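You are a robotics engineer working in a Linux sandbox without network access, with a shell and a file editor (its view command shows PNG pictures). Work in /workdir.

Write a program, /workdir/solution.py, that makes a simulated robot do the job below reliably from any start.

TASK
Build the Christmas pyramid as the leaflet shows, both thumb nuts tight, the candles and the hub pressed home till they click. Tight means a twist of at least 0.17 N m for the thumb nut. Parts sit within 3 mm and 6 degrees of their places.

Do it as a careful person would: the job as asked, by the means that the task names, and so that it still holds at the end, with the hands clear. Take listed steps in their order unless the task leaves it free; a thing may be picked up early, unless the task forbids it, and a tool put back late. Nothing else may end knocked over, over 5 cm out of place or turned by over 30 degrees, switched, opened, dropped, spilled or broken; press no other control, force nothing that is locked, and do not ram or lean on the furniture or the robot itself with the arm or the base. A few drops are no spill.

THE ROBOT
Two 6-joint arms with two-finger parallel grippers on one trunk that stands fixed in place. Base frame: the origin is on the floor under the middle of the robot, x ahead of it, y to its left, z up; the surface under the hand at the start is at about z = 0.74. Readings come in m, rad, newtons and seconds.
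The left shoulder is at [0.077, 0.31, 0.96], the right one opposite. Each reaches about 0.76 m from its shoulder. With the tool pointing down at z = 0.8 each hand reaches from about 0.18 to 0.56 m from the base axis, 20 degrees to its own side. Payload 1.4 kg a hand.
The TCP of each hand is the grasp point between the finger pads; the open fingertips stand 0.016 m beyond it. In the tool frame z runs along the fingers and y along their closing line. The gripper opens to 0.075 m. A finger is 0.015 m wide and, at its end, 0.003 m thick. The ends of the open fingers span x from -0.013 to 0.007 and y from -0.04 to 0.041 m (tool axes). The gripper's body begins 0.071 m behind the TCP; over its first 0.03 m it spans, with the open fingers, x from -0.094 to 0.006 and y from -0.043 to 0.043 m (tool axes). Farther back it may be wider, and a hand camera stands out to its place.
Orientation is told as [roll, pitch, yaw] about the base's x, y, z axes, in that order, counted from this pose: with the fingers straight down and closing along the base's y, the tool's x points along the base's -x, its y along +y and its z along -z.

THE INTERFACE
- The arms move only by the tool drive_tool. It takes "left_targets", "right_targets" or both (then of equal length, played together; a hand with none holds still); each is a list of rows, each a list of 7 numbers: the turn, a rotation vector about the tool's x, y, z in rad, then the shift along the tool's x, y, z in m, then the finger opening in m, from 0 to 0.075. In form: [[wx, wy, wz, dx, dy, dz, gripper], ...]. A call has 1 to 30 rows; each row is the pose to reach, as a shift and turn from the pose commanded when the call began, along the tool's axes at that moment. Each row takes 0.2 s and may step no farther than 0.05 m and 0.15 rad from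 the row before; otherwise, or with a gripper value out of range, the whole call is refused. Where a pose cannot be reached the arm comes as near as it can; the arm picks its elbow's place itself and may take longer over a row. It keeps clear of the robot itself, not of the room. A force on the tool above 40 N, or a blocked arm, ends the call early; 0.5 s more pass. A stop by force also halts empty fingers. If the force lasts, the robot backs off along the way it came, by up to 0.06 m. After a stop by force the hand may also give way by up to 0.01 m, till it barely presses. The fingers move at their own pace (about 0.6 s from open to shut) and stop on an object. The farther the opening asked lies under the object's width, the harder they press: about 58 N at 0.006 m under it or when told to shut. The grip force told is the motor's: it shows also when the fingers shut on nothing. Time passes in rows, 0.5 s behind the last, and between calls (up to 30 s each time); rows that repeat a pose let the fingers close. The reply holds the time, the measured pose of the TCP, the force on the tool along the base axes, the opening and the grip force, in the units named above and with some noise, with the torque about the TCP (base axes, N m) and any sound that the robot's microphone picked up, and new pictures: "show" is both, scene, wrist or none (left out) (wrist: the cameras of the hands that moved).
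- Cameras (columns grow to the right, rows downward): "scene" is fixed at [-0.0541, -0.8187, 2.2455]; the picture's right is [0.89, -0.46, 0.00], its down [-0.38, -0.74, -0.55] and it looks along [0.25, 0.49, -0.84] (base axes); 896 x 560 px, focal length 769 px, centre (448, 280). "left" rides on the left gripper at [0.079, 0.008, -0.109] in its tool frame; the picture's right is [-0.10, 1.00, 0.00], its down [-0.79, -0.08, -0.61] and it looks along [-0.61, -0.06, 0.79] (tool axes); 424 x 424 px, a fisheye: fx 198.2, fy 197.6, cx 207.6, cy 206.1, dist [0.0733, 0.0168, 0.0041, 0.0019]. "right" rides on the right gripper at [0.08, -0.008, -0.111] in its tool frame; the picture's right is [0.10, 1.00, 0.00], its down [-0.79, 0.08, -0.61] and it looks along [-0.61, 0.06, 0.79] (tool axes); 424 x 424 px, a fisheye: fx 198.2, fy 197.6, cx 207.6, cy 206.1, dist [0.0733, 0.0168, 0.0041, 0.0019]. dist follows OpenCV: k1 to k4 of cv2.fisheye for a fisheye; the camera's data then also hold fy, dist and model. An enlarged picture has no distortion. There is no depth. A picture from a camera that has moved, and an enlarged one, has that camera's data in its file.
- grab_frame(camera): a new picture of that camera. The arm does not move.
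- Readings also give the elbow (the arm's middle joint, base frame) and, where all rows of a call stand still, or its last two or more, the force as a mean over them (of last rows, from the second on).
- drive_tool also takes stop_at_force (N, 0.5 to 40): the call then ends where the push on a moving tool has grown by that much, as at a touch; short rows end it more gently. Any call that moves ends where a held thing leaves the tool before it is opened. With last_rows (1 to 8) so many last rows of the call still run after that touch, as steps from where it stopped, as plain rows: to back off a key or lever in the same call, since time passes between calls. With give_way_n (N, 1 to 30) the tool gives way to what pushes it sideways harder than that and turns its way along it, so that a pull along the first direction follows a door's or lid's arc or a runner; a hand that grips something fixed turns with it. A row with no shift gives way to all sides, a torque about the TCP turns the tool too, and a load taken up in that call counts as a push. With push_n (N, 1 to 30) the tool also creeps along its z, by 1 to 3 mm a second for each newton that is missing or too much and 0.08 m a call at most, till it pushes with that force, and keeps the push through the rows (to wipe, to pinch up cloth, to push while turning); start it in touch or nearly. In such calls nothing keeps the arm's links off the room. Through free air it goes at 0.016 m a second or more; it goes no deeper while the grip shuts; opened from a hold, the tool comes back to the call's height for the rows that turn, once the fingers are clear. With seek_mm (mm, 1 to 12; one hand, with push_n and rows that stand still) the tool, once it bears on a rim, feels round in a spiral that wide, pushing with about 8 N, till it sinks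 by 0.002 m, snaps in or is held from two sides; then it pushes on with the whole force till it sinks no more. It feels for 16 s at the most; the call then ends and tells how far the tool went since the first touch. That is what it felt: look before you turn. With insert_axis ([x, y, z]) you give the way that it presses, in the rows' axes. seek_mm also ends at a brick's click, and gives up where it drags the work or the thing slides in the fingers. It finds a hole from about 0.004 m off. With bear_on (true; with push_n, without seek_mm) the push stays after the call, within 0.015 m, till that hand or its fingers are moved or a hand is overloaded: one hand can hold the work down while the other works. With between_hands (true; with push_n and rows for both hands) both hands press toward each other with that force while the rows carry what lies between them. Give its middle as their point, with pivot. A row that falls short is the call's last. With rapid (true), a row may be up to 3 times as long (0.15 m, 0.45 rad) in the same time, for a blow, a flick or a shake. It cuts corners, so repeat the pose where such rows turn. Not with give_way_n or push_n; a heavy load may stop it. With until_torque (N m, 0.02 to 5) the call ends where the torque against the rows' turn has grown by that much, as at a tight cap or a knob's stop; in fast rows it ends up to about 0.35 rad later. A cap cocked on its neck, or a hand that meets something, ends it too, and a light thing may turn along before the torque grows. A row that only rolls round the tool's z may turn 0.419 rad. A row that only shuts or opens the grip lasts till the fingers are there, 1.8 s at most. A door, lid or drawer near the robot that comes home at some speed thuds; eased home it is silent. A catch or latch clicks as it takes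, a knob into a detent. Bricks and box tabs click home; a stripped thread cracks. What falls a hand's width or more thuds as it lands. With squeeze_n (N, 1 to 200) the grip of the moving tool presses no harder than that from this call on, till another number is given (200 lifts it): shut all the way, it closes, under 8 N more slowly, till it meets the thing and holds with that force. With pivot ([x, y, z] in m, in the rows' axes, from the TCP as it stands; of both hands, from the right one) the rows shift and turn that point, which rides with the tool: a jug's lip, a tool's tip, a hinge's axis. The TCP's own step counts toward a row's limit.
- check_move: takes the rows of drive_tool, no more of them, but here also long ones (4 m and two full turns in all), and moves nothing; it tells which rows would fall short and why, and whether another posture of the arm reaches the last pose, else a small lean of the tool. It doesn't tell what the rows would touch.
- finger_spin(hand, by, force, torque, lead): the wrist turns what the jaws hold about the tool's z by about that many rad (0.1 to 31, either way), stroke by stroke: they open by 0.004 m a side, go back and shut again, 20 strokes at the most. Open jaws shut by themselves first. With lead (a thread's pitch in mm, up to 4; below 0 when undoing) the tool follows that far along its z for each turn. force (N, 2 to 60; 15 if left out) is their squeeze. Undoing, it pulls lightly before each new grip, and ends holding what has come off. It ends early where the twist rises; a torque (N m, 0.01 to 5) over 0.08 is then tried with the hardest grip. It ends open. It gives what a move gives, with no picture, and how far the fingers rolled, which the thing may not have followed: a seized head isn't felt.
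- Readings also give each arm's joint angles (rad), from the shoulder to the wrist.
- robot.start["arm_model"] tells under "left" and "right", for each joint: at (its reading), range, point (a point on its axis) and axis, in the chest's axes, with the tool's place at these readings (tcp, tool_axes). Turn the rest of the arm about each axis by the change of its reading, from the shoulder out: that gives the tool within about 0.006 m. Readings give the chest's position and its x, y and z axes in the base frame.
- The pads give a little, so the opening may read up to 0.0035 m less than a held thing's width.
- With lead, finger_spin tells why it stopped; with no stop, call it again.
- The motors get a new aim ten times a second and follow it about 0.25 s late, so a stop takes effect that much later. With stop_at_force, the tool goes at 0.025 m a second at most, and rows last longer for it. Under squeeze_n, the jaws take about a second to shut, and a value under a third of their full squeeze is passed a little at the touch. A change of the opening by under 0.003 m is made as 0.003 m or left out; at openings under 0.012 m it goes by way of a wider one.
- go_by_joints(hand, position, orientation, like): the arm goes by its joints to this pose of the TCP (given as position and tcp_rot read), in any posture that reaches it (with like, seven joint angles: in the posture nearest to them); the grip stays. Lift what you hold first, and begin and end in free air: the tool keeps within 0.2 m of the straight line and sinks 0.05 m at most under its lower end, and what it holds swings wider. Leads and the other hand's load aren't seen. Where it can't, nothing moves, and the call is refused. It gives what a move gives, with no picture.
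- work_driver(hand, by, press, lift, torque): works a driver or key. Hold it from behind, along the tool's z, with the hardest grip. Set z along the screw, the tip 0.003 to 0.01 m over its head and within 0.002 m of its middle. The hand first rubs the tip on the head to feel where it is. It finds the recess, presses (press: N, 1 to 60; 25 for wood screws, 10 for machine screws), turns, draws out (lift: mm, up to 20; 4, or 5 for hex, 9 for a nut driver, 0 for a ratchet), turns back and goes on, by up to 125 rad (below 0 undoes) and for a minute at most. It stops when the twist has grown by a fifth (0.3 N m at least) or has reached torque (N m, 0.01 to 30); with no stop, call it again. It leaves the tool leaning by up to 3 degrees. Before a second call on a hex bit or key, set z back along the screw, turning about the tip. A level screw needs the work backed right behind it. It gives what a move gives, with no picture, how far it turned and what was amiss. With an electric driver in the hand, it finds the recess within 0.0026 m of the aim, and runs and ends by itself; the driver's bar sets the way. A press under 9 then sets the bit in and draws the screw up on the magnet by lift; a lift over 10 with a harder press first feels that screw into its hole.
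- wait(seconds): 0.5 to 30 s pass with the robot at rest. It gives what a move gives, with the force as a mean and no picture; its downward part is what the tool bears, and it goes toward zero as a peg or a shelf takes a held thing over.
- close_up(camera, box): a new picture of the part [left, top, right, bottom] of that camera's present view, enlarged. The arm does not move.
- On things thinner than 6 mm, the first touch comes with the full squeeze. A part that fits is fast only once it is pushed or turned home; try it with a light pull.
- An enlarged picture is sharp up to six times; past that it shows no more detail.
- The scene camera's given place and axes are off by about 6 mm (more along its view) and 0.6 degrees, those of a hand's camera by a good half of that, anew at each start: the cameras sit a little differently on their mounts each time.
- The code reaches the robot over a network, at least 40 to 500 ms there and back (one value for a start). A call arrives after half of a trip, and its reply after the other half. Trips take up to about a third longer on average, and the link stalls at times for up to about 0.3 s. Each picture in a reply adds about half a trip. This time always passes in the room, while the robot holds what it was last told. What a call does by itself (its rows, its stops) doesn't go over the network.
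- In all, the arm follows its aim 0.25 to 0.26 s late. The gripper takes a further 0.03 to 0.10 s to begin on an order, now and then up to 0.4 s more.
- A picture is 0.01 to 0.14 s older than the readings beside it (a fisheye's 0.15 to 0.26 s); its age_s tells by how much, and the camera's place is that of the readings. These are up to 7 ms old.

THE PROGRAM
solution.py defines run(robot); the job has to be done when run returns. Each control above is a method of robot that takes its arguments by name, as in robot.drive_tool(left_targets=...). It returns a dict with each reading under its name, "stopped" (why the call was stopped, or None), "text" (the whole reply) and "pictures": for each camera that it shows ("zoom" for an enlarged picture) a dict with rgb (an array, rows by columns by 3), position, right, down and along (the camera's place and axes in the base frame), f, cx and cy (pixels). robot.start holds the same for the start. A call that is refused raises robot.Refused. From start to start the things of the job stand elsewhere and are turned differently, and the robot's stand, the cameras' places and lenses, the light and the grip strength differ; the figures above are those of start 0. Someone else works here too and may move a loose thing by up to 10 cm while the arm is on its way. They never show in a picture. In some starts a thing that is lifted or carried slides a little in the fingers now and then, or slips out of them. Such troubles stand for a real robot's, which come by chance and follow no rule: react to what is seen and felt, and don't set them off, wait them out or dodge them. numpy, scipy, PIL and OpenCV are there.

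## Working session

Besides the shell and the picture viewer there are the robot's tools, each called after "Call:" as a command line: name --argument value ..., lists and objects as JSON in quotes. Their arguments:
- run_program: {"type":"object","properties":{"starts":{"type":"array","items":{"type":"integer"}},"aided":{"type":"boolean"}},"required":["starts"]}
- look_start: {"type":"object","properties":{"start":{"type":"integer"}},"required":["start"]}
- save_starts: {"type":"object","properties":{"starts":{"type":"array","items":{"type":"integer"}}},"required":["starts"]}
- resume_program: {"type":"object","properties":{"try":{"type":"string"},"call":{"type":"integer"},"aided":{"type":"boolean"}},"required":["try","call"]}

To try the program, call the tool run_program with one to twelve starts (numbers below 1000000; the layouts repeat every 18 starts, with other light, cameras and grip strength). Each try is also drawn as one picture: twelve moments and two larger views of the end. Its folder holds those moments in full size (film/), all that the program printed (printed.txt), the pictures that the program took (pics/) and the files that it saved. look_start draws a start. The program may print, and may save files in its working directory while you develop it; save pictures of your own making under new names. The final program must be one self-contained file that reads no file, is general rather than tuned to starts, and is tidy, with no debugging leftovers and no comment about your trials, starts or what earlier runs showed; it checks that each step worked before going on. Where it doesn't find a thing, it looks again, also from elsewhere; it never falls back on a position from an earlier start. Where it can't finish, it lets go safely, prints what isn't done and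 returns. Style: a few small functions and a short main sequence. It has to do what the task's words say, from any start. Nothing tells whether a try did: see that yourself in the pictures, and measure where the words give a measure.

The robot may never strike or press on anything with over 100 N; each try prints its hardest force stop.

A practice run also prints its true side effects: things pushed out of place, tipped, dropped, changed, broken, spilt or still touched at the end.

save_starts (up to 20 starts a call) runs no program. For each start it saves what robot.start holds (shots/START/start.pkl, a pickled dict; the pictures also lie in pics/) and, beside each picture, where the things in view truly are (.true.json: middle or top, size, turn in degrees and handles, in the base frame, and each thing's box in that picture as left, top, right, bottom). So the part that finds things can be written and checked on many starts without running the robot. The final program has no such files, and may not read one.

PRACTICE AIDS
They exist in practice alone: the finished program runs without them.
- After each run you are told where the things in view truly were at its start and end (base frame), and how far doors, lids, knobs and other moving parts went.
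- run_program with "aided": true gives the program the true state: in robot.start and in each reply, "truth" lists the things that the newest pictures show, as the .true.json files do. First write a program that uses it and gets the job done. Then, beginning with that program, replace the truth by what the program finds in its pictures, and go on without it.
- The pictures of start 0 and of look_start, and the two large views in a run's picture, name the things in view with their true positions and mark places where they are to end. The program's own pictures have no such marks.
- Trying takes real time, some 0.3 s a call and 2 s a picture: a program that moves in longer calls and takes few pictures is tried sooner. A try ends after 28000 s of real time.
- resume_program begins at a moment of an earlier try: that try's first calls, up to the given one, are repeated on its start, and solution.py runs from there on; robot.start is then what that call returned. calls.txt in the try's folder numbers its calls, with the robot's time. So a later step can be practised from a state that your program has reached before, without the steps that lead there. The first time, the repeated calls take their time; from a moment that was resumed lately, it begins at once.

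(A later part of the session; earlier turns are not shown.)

```bash
cd /workdir; cat dev/devtools.py; sed -n 325,648p solution.py
```

```text
# ======== dev tools
import pickle,time,json
np.set_printoptions(precision=2,suppress=True,linewidth=170)
KIND={'pyramid base':'base','turntable':'turntable','column':'column','battery candle':'candle','cross bar':'bar','thumb nut':'nut','vane hub':'hub','vane':'vane'}
def dev_truth(s):
    T={}
    for c in['scene','left','right']:
        for t in json.load(open(f'/workdir/shots/{s%18}/pics/000_{c}.true.json'))['things']: T[(t['name'],tuple(t['centre']))]=t
    return list(T.values())
def dev_poses(s):
    T=dev_truth(s);out=[]
    for t in T:
        if t['tilt']==0 and t['name'] in KIND:
            k=KIND[t['name']];R=rotation(Z*radians(t['yaw']+30*(k=='turntable')+90*(k=='base')));P=frame(R,t['centre']-R@SHAPES[k].middle)
            if k=='vane': P[2,3]=.756
            out.append((k,P))
    col=sorted([t for t in T if t['name']=='column'],key=lambda t:t['centre'][0]);R=rotation(Z*radians(col[0]['yaw']+90))
    out.append(('board',frame(R,np.r_[col[0]['centre'][:2],.74]-R@[.042,-.06,0])))
    V=[t for t in T if t['name']=='vane'];yaws=[t['yaw'] for t in V];y=max(yaws,key=yaws.count);R=rotation(Z*radians(y+90))
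    P=np.array([t['centre'] for t in V if t['yaw']==y])@R;out.append(('board',frame(R,R@np.array([P[:,0].max()-.030,P[:,1].min()+.051,.74]))))
    return out
def dev_draw(view,solids,shown=None,z=1):
    im=cv2.resize(view.rgb,None,fx=z,fy=z,interpolation=cv2.INTER_CUBIC).copy()
    for sh,p in (solids if shown is None else shown):
        for u in Outline(view,sh,p,solids).pixels: cv2.circle(im,tuple(int(v) for v in np.round(((u+.5)*z-.5)*16)),13,(0,0,255),-1,cv2.LINE_AA,4)
    return im[...,::-1]
def dev_fmt(p):
    t=twist_of(p);return '(%.1f %.1f %.1f mm | %.1f %.1f %.1f deg)'%(*t[3:]*1000,*degrees(t[:3]))
DEV=dict(t=0,n=0,fits=[],f=None,call=0)
def dev_log(*a):
    if DEV['f'] is None: DEV['f']=open('dev.log','w')
    print('%.0f'%DEV['t'],*a,file=DEV['f'],flush=True)
def dev_call(arm,poses,options,r):
    DEV['t']=r['t'];P=tool_pose(r[arm.name+'_position'],*r[arm.name+'_tcp_rot'])
    extra=[l for l in r['text'].split('\n') if not l.startswith(('t:','left_','right_','chest','left joints','right joints'))]
    DEV.get('quiet') or dev_log('  drive',arm.name[0],len(poses),{k:(np.round(v,2).tolist()) for k,v in options.items()} or '','at',P[:3,3]*1000,'aim-at',(poses[-1]-P)[:3,3]*1000,'F',r[arm.name+'_force'],'w %.1f'%(r[arm.name+'_gripper_width']*1000),r[arm.name+'_gripper_force'],*(['OTHER',np.array(r[o+'_position'])*1000,r[o+'_force']] if DEV.get('both') and (o:='left' if arm.name=='right' else 'right') else []),r['stopped'] or '',*extra)
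def dev_fit(w,f):
    if f.count:
        cam=f.outline.view.camera
        old=f.part.pose,cam.pose;w.belief.step(f.before,f.change);now=f.part.pose,cam.pose;w.belief.step(f.before,0*f.change)
        d=inv(inv(old[1])@old[0])@inv(now[1])@now[0]
        DEV['fits'].append('%s %.2f/%d s%.1f d%.1f/%.1f'%(f.part.kind[:4],f.share,f.count,f.surprise,norm(d[:3,3])*1000,degrees(norm(rotvec(d)))))
def dev_views(w,view,parts,found):
    S=w.solids(view);DEV['n']+=1
    cv2.imwrite('v%03d.jpg'%DEV['n'],dev_draw(view,S,[p.solid for p in parts]),[1,88]);dev_log('see v%03d'%DEV['n'],' | '.join(DEV['fits']));DEV['fits']=[]
    with open('views.pkl','ab') as f:
        pickle.dump(dict(n=DEV['n'],png=cv2.imencode('.png',view.rgb)[1],focal=view.focal,centre=view.centre,bend=view.bend,white=view.white,cam=view.camera.pose,
            parts=[(p.kind,p.pose,p in found) for p in w.known()],hands=[(a.side,a.pose,[g.pose for g in a.fingers]) for a in w.arms]),f)
def dev_start(): return int(os.getcwd().split('start')[-1].split('_')[0])
def dev_seed(w,s):
    for k,P in dev_poses(s):
        p=[p for p in w.all(k) if not p.known][0];p.known=True
        p.put(P,spread((.02,.02,1) if k in('board','base') else (.7,.7,1),(1,1,.1 if k in('board','base') else .5)))
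class Counter:
    def __init__(s,robot): s.robot=robot;s.start=robot.start;s.Refused=robot.Refused
    def __getattr__(s,k):
        if k.startswith('__'): raise AttributeError(k)
        f=getattr(s.robot,k)
        def g(**a):
            r=f(**a);DEV['call']+=1
            if 'truth' in r and r['truth']: DEV['truth']=r['truth']
            return r
        return g
def dev_save(w,tag=''):
    import copy
    rb=w.robot;w.robot=w.left.robot=w.right.robot=None
    sh=[(p,p.shape) for p in w.parts]
    for p,_ in sh: p.shape=None
    def enc(o): return (type(o).__name__,id(o))
    import io
    class P(pickle.Pickler):
        def reducer_override(s,o):
            if isinstance(o,type) and globals().get(o.__name__) is o and o.__module__==__name__: return (eval,("__import__('builtins').DEVG[%r]"%o.__name__,))
            return NotImplemented
    P(open('w%04d.pkl'%DEV['call'],'wb')).dump((w,DEV['call'],DEV['n']))
    for p,s in sh: p.shape=s
    w.robot=w.left.robot=w.right.robot=rb;dev_log('SAVED call',DEV['call'],tag)
def dev_load(path,robot):
    import builtins;builtins.DEVG=globals()
    w,DEV['call'],DEV['n']=pickle.load(open(path,'rb'))
    for p in w.parts: p.shape=SHAPES[p.kind]
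    w.robot=w.left.robot=w.right.robot=robot;w.left.twin,w.right.twin=w.right,w.left;
    if not hasattr(w,'spot'):
        w.spot=w.table;w.spot.local=w.base.pose
        for a in w.arms: a.mishaps=[]
        for p in w.parts: p.fast=p.fitted and (p.kind in CLICKING or p.kind=='nut' and not p.slack)
    return w
class Belief:
    """The joint covariance of all bodies' small errors."""

    def __init__(self):
        self.cov, self.bodies = np.zeros((0, 0)), []

    def add(self, body, doubt):
        self.cov = block_diag(self.cov, np.diag(np.square(doubt)))
        self.bodies.append(body)
        return slice(len(self.cov) - len(doubt), len(self.cov))

    def estimates(self):
        return [body.local for body in self.bodies]

    def step(self, estimates, change):
        for body, local in zip(self.bodies, estimates):
            body.local = body.stepped(local, change[body.slot])

    @contextmanager
    def on_trial(self):
        """What is learned within is dropped again."""
        estimates, cov = self.estimates(), self.cov.copy()
        yield
        self.step(estimates, np.zeros(len(cov)))
        self.cov = cov

    def absorb(self, estimates, link, information, pull):
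        """Takes in a measurement of link @ errors that is given by its normal equations."""
        shared = self.cov @ link.T
        gain = shared @ inv(np.eye(len(link)) + information @ link @ shared)
        self.step(estimates, gain @ pull)
        self.cov -= gain @ information @ shared.T
        self.cov = (self.cov + self.cov.T) / 2


class Body:
    """Something with an uncertain pose in the frame of its parent, or of the room."""

    def __init__(self, belief, local, doubt, parent=None):
        self.belief, self.local, self.parent = belief, local, parent
        self.slot = belief.add(self, doubt)

    @property
    def pose(self):
        return self.parent.pose @ self.local if self.parent else self.local

    def stepped(self, local, change):
        return local @ frame(rotation(change[:3]), change[3:])

    def twist(self):
        """How each error in the belief moves this body."""
        twist = self.parent.twist() if self.parent else np.zeros((6, len(self.belief.cov)))
        twist[:, self.slot] += adjoint(self.pose)
        return twist

    def link(self, other):
        """How each error moves this body against another one, in its own axes."""
        return adjoint(inv(self.pose)) @ (self.twist() - (other.twist() if other else 0))

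    def loosen(self, doubt, about=None):
        axes = np.eye(6) if about is None else adjoint(inv(self.pose) @ about)
        self.belief.cov[self.slot, self.slot] += axes @ np.diag(np.square(doubt)) @ axes.T

    def fade(self, share):
        self.belief.cov[self.slot] *= share
        self.belief.cov[:, self.slot] *= share

    def put(self, local, doubt, parent=None):
        self.local, self.parent = local, parent
        self.fade(0)
        self.loosen(doubt)

    def attach(self, parent):
        change = np.eye(len(self.belief.cov))
        change[self.slot] = self.link(parent)
        self.belief.cov = change @ self.belief.cov @ change.T
        self.local, self.parent = inv(parent.pose) @ self.pose if parent else self.pose, parent

    def tie(self, pose, doubt, other=None):
        """Takes in that the body is at this pose, as far as the doubt in its own axes allows."""
        weight = np.diag(doubt ** -2.0)
        self.belief.absorb(self.belief.estimates(), self.link(other), weight, weight @ twist_of(inv(self.pose) @ pose))


class Part(Body):
    """It is known once it is found, fitted while it sits in its seat, and fast once it has clicked or is tight."""

    def __init__(self, belief, kind, shape=None):
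        super().__init__(belief, np.eye(4), np.zeros(6))
        self.kind, self.shape, self.turned = kind, shape or SHAPES[kind], 0
        self.known = self.fitted = self.fast = False

    @property
    def load(self):
        return [body for body in self.belief.bodies if body.parent is self]

    @property
    def middle(self):
        return apply(self.pose, self.shape.middle)

    @property
    def cloud(self):
        return apply(self.pose, self.shape.cloud)

    def surrounds(self, point):
        offset = apply(inv(self.pose), point) - self.shape.middle
        return (np.abs(offset) < np.ptp(self.shape.cloud, axis=0) / 2 + 4 * MM).all()

    def forget(self):
        self.put(self.pose, np.zeros(6))
        self.known = self.fitted = False

    def unsettle(self, scale=1):
        """Allows for the ways in which the part may have moved unseen."""
        if self.kind in ('base', 'board', 'leaflet') and not self.parent:
            self.loosen(scale * spread((0.1, 0.1, 5), (5, 5, 0.1)))
        elif self.fitted:
            self.loosen(spread((1, 1, 12 * scale if self.kind == 'turntable' else 1), (0.3, 0.3, 1)))
            self.parent.unsettle(scale)
        elif self.parent:
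            self.loosen(scale * spread((2, 7, 2), (3, 0.7, 4)), self.parent.pose)
        else:
            self.loosen(scale * spread(5, (4, 4, 2)), shift(self.middle))

    @property
    def solid(self):
        return self.shape, self.pose


# ---------------------------------------------------------------- pictures

def tone_of(rgb):
    red, green, blue = np.moveaxis(np.log(rgb + np.float32(8)), -1, 0)
    return np.stack([(red + green + blue) / 3, red - green, green - blue], -1)


def table_tone(rgb):
    """The tone of the green table top, against which all other tones are told."""
    tone = tone_of(cv2.blur(rgb, (5, 5)).astype('f4'))
    bright = tone[tone[..., 0] > 4.6]
    green = bright[bright[:, 1] < np.percentile(bright[:, 1], 5) + 0.045]
    return np.r_[5.14, np.median(green[:, 1:], axis=0)].astype('f4')


def likeness(tone, material):
    away, width = tone - TONES[material, :3], TONES[material, 3:] + (0, 0.02, 0.03)
    return (1 + np.square((away + away[..., :1] * DEEPENING[material]) / width).sum(-1) / 8) ** -2


class View:
    """One picture with its lens; the camera is a body whose pose the filter keeps."""

    def __init__(self, picture, camera=None, white=0):
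        self.camera, self.white, self.rgb = camera, white, picture['rgb']
        self.focal = np.array([picture['f'], picture.get('fy', picture['f'])], 'f4')
        self.centre = np.array([picture['cx'], picture['cy']], 'f4') - 0.5
        self.size = np.array(self.rgb.shape[1::-1])
        self.bend = np.array(picture['dist'], 'f4') if picture.get('model') == 'fisheye' else None
        self.smooth = cv2.GaussianBlur(self.rgb.astype('f4'), (0, 0), 0.7)
        self.free = np.pad(np.ones(self.size[::-1] - 8, bool), 4)
        if self.bend is not None:
            self.free &= norm(self.pixels() - self.centre, axis=-1) < 225

    @cached_property
    def likenesses(self):
        """How much each pixel, at half the size, looks like each material."""
        tone = tone_of(cv2.resize(self.smooth, None, fx=0.5, fy=0.5, interpolation=cv2.INTER_AREA)) - self.white
        return np.array([likeness(tone, material) for material in range(len(TONES))], 'f2')

    def pixels(self):
        return np.indices(self.size).T

    def warp(self, theta):
        return theta * (1 + np.polyval(self.bend[::-1], theta ** 2) * theta ** 2)

    def project(self, local):
        if self.bend is None:
            return self.centre + self.focal * local[..., :2] / np.maximum(local[..., 2:], 1e-3)
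        off = np.hypot(local[..., :1], local[..., 1:2]) + 1e-12
        return self.centre + self.focal * local[..., :2] / off * self.warp(np.arctan2(off, local[..., 2:]))

    def rays(self, pixels):
        flat = (pixels - self.centre) / self.focal
        if self.bend is None:
            return unit(np.c_[flat, np.ones(len(flat))])
        table = np.linspace(0, 1.6, 800)
        theta = np.interp(norm(flat, axis=1), self.warp(table), table)[:, None]
        return np.c_[unit(flat) * sin(theta), cos(theta)]

    def index(self, pixels):
        column, row = np.moveaxis(np.clip(pixels + 0.5, 0, self.size[0] - 1).astype(int), -1, 0)
        return row, column

    def holds(self, pixels):
        return self.free[self.index(pixels)]

    def colours(self, pixels):
        return cv2.remap(self.smooth, pixels.astype('f4'), None, cv2.INTER_LINEAR, borderMode=cv2.BORDER_REPLICATE)


def cast(solids, origin, rays):
    """Distance, material and number of the first solid along each ray; the table is number -1."""
    reach = np.where(rays[:, 2] < -0.02, (TABLE - origin[2]) / np.minimum(rays[:, 2], -0.02), 9.0)
    material, number = np.full(len(rays), TABLETOP), np.full(len(rays), -1)
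    for k, (shape, pose) in enumerate(solids):
        found, paint = shape.cast(pose[:3, :3].T @ (origin - pose[:3, 3]), rays @ pose[:3, :3])
        nearer = found < reach
        reach[nearer], material[nearer], number[nearer] = found[nearer], paint[nearer], k
    return reach, material, number


class Outline:
    """The edge points of one solid that a view should show, with their normals in the picture."""

    def __init__(self, view, shape, pose, solids):
        self.view, eye = view, view.camera.pose
        local = inv(eye) @ pose
        sight = unit(apply(inv(local), (0, 0, 0)) - shape.points)
        one, other = (np.einsum('ij,ij->i', normal, sight) for normal in (shape.one, shape.other))
        rim = (one * other < 0) & ~shape.is_hole
        keep = np.flatnonzero(rim | (np.where(shape.is_hole, one, np.minimum(one, other) * shape.crease) > 0.15))
        points = apply(local, shape.points[keep])
        pixels = view.project(points)
        seen = np.flatnonzero(view.holds(pixels) & (points[:, 2] > 0.02))
        gap = np.clip(np.ptp(pixels[seen], axis=0).max() / 35, 2, 8) if len(seen) else 1
        seen = seen[np.unique(np.round(pixels[seen] / gap) @ (1, 4096), return_index=True)[1]]
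        keep, points, pixels = keep[seen], points[seen], pixels[seen]
        hole = shape.is_hole[keep]
        slope = np.stack([view.project(points + 1e-5 * axis) - pixels for axis in local[:3, :3].T], -1) / 1e-5
        along = np.einsum('nij,nj->ni', slope, shape.tangents[keep])
        normal = unit(along[:, ::-1] * (1, -1))
        gain = np.einsum('ni,nij->nj', normal, slope)
        outward = shape.other[keep] + shape.one[keep] * ~hole[:, None]
        sign = np.where(np.einsum('nj,nj->n', gain, outward) < 0, -1, 1)[:, None]
        normal, gain, scale = normal * sign, gain * sign, norm(gain, axis=1)
        reach, behind, number = cast(solids, eye[:3, 3], view.rays(pixels + 1.5 * normal) @ eye[:3, :3].T)
        depth, paint = shape.cast(apply(inv(local), (0, 0, 0)), view.rays(pixels - 1.5 * normal) @ local[:3, :3])
        inside = np.where(np.isfinite(depth) & ~hole, paint, shape.material[keep])
        slack = 0.5 * MM + np.where(rim[keep], 1.5, 7) / scale
        ok = ((reach > norm(points, axis=1) - slack) | (number < 0)) & (norm(along, axis=1) > 0.25 * scale)
        self.index, self.pixels, self.normal, self.scale = keep[ok], pixels[ok], normal[ok], scale[ok]
        self.inside, self.outside = inside[ok], np.where(hole, DARK, behind)[ok]
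        self.unknown = (reach > 0.7)[ok, None]   # the room behind may have any colour
        self.rows = np.c_[np.cross(shape.points[self.index], gain[ok]), gain[ok]]
        self.sight = apply(inv(local), (0, 0, 0)) - shape.middle

    def edges(self, reach):
        """Where edges cross each normal within reach, in pixels, and how well they suit the outline."""
        steps, side = np.arange(-reach - 2, reach + 3), self.normal[:, None, ::-1] * (1, -1)
        line = self.pixels[:, None] + steps[:, None] * self.normal[:, None]
        rgb = sum(self.view.colours(line + k * side) for k in (-1.2, 0, 1.2)) / 3
        tone = tone_of(rgb) - self.view.white
        rise = norm(rgb[:, 2:] - rgb[:, :-2], axis=-1)
        before, here, after = rise[:, :-2], rise[:, 1:-1], rise[:, 2:]
        peak = (here >= after) & (here > before)
        place = steps[2:-2] + peak * 0.5 * (before - after) / np.minimum(before - 2 * here + after, -1e-6)
        jump = norm((tone[:, 3:-1] - tone[:, 1:-3]) * (0.45, 1, 1), axis=-1)
        inside = likeness(tone[:, :-4], self.inside[:, None])
        outside = np.maximum(likeness(tone[:, 4:], self.outside[:, None]), 0.7 * self.unknown)
        return place, peak * np.clip((jump - 0.012) / 0.1, 0, 1) * (0.08 + inside) * (0.25 + 0.75 * outside)


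def best_step(rows, strength, mean, cov, blur):
    """Samples the motions that the belief allows for the one that puts most points on edges."""
    values, vectors = np.linalg.eigh(cov)
    root = vectors * np.sqrt(np.maximum(values, 0))
    moves, reach = (rows @ root).astype('f4'), strength.shape[1] // 2
    starts = (rows @ mean + reach + 0.5).astype('f4')
    centre, width, lines = np.zeros(len(mean)), np.eye(len(mean)), np.arange(len(rows)) * (2 * reach + 1)
    for sigma in np.geomspace(max(blur, 1.3), 1.3, 5):
        near = cv2.GaussianBlur(strength.astype('f4'), (0, 1), sigma, borderType=cv2.BORDER_CONSTANT)
        merit = np.log(0.06 + near * (2.5 * sigma)).ravel() * min(1, 60 / len(rows))
        tries = centre + RANDOM.standard_normal((500, len(mean))) @ width.T
        places = np.clip(starts + tries.astype('f4') @ moves.T, 0, 2 * reach).astype(int)
        score = merit[lines + places].sum(1) - 0.5 * np.square(tries).sum(1)
        best = tries[np.argsort(-score)[:25]]
        centre = (best.mean(0) + best[0]) / 2
        width = np.linalg.cholesky(0.85 * np.cov(best.T) + 0.15 * width @ width.T + 1e-9 * np.eye(len(mean)))
    return mean + root @ best[0]


class Fit:
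    """The change of the estimates that lays a part's outline on the edges in a view."""

    def __init__(self, world, part, view):
        self.belief, self.part, self.before = world.belief, part, world.belief.estimates()
        self.change, self.expected = np.zeros(len(self.belief.cov)), 0
        for stage in range(5):
            self.outline, self.share, self.count = Outline(view, part.shape, part.pose, world.solids(view)), 0.0, 0
            self.expected = self.expected or len(self.outline.rows)
            if len(self.outline.rows) < 10 or self.improve(0.4 ** stage) < 0.7 + 0.3 * stage:
                break
        self.belief.step(self.before, 0 * self.change)

    def improve(self, trust):
        outline, rows = self.outline, self.outline.rows
        self.link = self.part.link(outline.view.camera)
        shared = self.belief.cov @ self.link.T
        cov, mean = self.link @ shared, -self.link @ self.change
        doubt = trust * np.sqrt(np.mean(np.sum(rows @ cov * rows, axis=1)))
        place, strength = outline.edges(int(np.clip(4 * doubt, 5, 70)))
        step = best_step(rows, strength, mean * (trust == 1), cov * trust ** 2, doubt / 2) if doubt > 1.2 else 0 * mean
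        noise = (0.5 ** 2 + (0.08 * MM * outline.scale) ** 2) * max(1, len(rows) / 30)
        for sigma in (2.2, 1.6, 1.2, 1.0, 1.0):
            match = strength * np.exp(-0.5 * np.square((place - (rows @ step)[:, None]) / sigma))
            total = match.sum(1)
            weight, offset = total / (total + 0.03), (match * place).sum(1) / (total + 1e-9)
            self.information = rows.T * (weight / noise) @ rows
            self.pull = rows.T @ (weight / noise * offset) - self.information @ mean
            gain = np.linalg.solve(np.eye(6) + self.information @ cov, self.pull)
            step = mean + cov @ gain
        self.change = shared @ gain
        self.belief.step(self.before, self.change)
        plain = np.where(outline.inside == outline.outside, 0.3, 1)
        self.share, self.count = np.average(total / (total + 0.06), weights=plain), len(rows)
        return np.sqrt(np.mean(np.square(rows @ step)))

    def keep(self):
        """The models' sizes are not exact, so the distance from the camera counts for less."""
        depth = np.r_[0, 0, 0, self.outline.sight * 0.13 * MM / self.part.shape.radius]
        soften = inv(np.eye(6) + self.information @ (np.diag(spread(0.08, 0.08) ** 2) + np.outer(depth, depth)))
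        self.belief.absorb(self.before, self.link, soften @ self.information, soften @ self.pull)
```

Call:
save_starts --starts '[191,186]'

```text
shots/191: start.pkl, pics/000_scene.true.json, pics/000_right.true.json, pics/000_left.true.json
shots/186: start.pkl, pics/000_scene.true.json, pics/000_right.true.json, pics/000_left.true.json
```

```bash
cd /workdir; sed -n 1132,1190p solution.py; sed -n 1310,1324p solution.py; cat runs/042_start191/pics/301_zoom.json; cat /tmp/g/share.py | head -30
```

```text
# ---------------------------------------------------------------- finding things

FLAT = 'board', 'leaflet', 'base'
TELLING = dict(board=PINE, leaflet=PAPER, base=BEECH, turntable=FIR, hub=RED, column=RED, bar=WALNUT, nut=GOLD,
               candle=FLAME, vane=BEECH)
DOUBTS = dict(board=spread((0.03, 0.03, 4), (15, 15, 0.2)), base=spread((0.03, 0.03, 6), (8, 8, 0.1)),
              leaflet=spread((0.03, 1, 3), (10, 10, 0.2)), hub=spread((4, 4, 7), 2), vane=spread((8, 3, 3), 2),
              nut=spread(10, 2))


def find_fingers(world, arm):
    """Learns how the camera sits on the hand, and its colour cast."""
    for opening in (0.075, 0.02):
        arm.grip(opening)
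        arm.rest()
        tips = np.vstack([apply(finger.pose, [0.016 * Z, -0.02 * Z]) for finger in arm.fingers])
        view = arm.shoot()
        view.white = arm.white = table_tone(view.rgb)
        world.see(view, arm.fingers)
        world.see(arm.shoot(tips), arm.fingers)


def render(view, solids):
    """For every fourth pixel each way: the point that it shows, that point's material, and whether it is the table."""
    eye, grid = view.camera.pose, view.pixels()[2::4, 2::4] - 0.5
    rays = view.rays(grid.reshape(-1, 2)) @ eye[:3, :3].T
    reach, material, number = cast(solids, eye[:3, 3], rays)
    layers = eye[:3, 3] + reach[:, None] * rays, material, number < 0
    return [layer.reshape(grid.shape[:2] + layer.shape[1:]) for layer in layers]


def widened(mask, scale):
    return cv2.dilate(mask.astype('u1').repeat(scale, 0).repeat(scale, 1), np.ones((scale + 1, scale + 1))) > 0


def station(arm, eye, boxes):
    """Some views from where the hand is. The camera's pose stays in the filter as an eye, to be improved later."""
    eye.put(np.eye(4), np.zeros(6), arm.camera)
    eye.attach(None)
    views = [View(arm.picture(box), eye, arm.white) for box in boxes]
    for view in views:
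        view.free &= ~widened(~render(view, arm.solids())[2], 4)
    return views


def survey(world, outward):
    """Pictures from all round, place by place; each time from other places, and some of them farther out."""
    stations, stray = [], (world.rim is not None) * np.array([0.02, 0.04, 0, 6, 6, 12])
    for arm in world.arms:
        for place in SURVEY + RANDOM.uniform(-stray, stray):
            place[1] += RANDOM.uniform(0, outward)
            place = place * (1, arm.side, 1, arm.side, 1, arm.side)
            travel(world, arm, tool_pose(place[:3], *radians(place[3:])), 0.02, rest=2)
            stations.append(station(arm, world.eyes[len(stations)], TILES))
        park(world, arm)
    return stations


def table_rim(views):
def confirm(world, views, part):
    """Fits a part in the pictures that show it, the best first, and tells how well its outline matches them."""
    cloud = part.cloud[::20]
    rated = sorted([(sharpness(view, cloud), k) for k, view in enumerate(views)], reverse=True)
    shares, counts = [0], [20]
    for rating, k in rated[:99 if part.kind in FLAT else 8]:
        if rating > 0.08:
            fit = Fit(world, part, views[k])
            if fit.share > GOOD_FIT + 0.05:
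                fit.keep()
            shares.append(fit.share)
            counts.append(fit.expected * views[k].focal[0] / 200)
    return np.average(shares, weights=counts)


{"position": [0.2889, -0.0734, 0.8439], "right": [-0.7772, 0.6159, -0.1287], "down": [-0.3187, -0.209, 0.9245], "along": [0.5426, 0.7596, 0.3587], "f": 475.9, "cx": 311.4, "cy": 382.5, "age_s": 0.188}import sys
src=open('new.py').read()
src=src.replace("0.7 * self.unknown","OPT['u'] * self.unknown").replace("outline.outside, 0.3, 1)","outline.outside, OPT['p'], 1)")
OPT=dict(u=0,p=.3);exec(src);DEV['quiet']=1;dev_log=lambda *a:0
HAND={s:palm_shape(s).done() for s in(-1,1)};FING=[finger_shape(s).done() for s in(-1,1)]
class W: pass
def share(v,i,pose,doubt):
    w=W();w.belief=Belief();cam=Body(w.belief,v['cam'],np.zeros(6));p=Part(w.belief,v['parts'][i][0]);p.put(pose,doubt)
    view=View(dict(rgb=cv2.imdecode(v['png'],1),f=v['focal'][0],fy=v['focal'][1],cx=v['centre'][0]+.5,cy=v['centre'][1]+.5),cam,v['white'])
    rest=[(SHAPES[k],q) for j,(k,q,_) in enumerate(v['parts']) if j!=i]+[x for s,q,f in v['hands'] for x in[(HAND[s],q),*zip(FING,f)]]
    w.solids=lambda view:rest+[p.solid];out=[]
    for u,pl in((0,.3),(.7,.3),(.7,.1)):
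        OPT.update(u=u,p=pl);f=Fit(w,p,view);out.append(f.share)
    return np.array(out),f.count,f.outline.unknown.mean() if f.count else 0
def views(d):
    f=open('/workdir/runs/'+d+'/views.pkl','rb')
    while 1:
        try: v=pickle.load(f)
        except EOFError: break
        if v['bend'] is None: yield v
def centred(v):
    best=[]
    for i,(k,p,f) in enumerate(v['parts']):
        if k in FLAT: continue
        l=apply(inv(v['cam']),apply(p,SHAPES[k].middle));px=v['focal']*l[:2]/max(l[2],1e-3)+v['centre']
        best.append((norm(px-v['centre']*0-np.array(cv2.imdecode(v['png'],1).shape[1::-1])/2),i))
    return min(best)[1] if best else None
if __name__=='__main__':
  R=[];D=[];U=[];rng=np.random.default_rng(0)
  for d in sys.argv[1:]:
```

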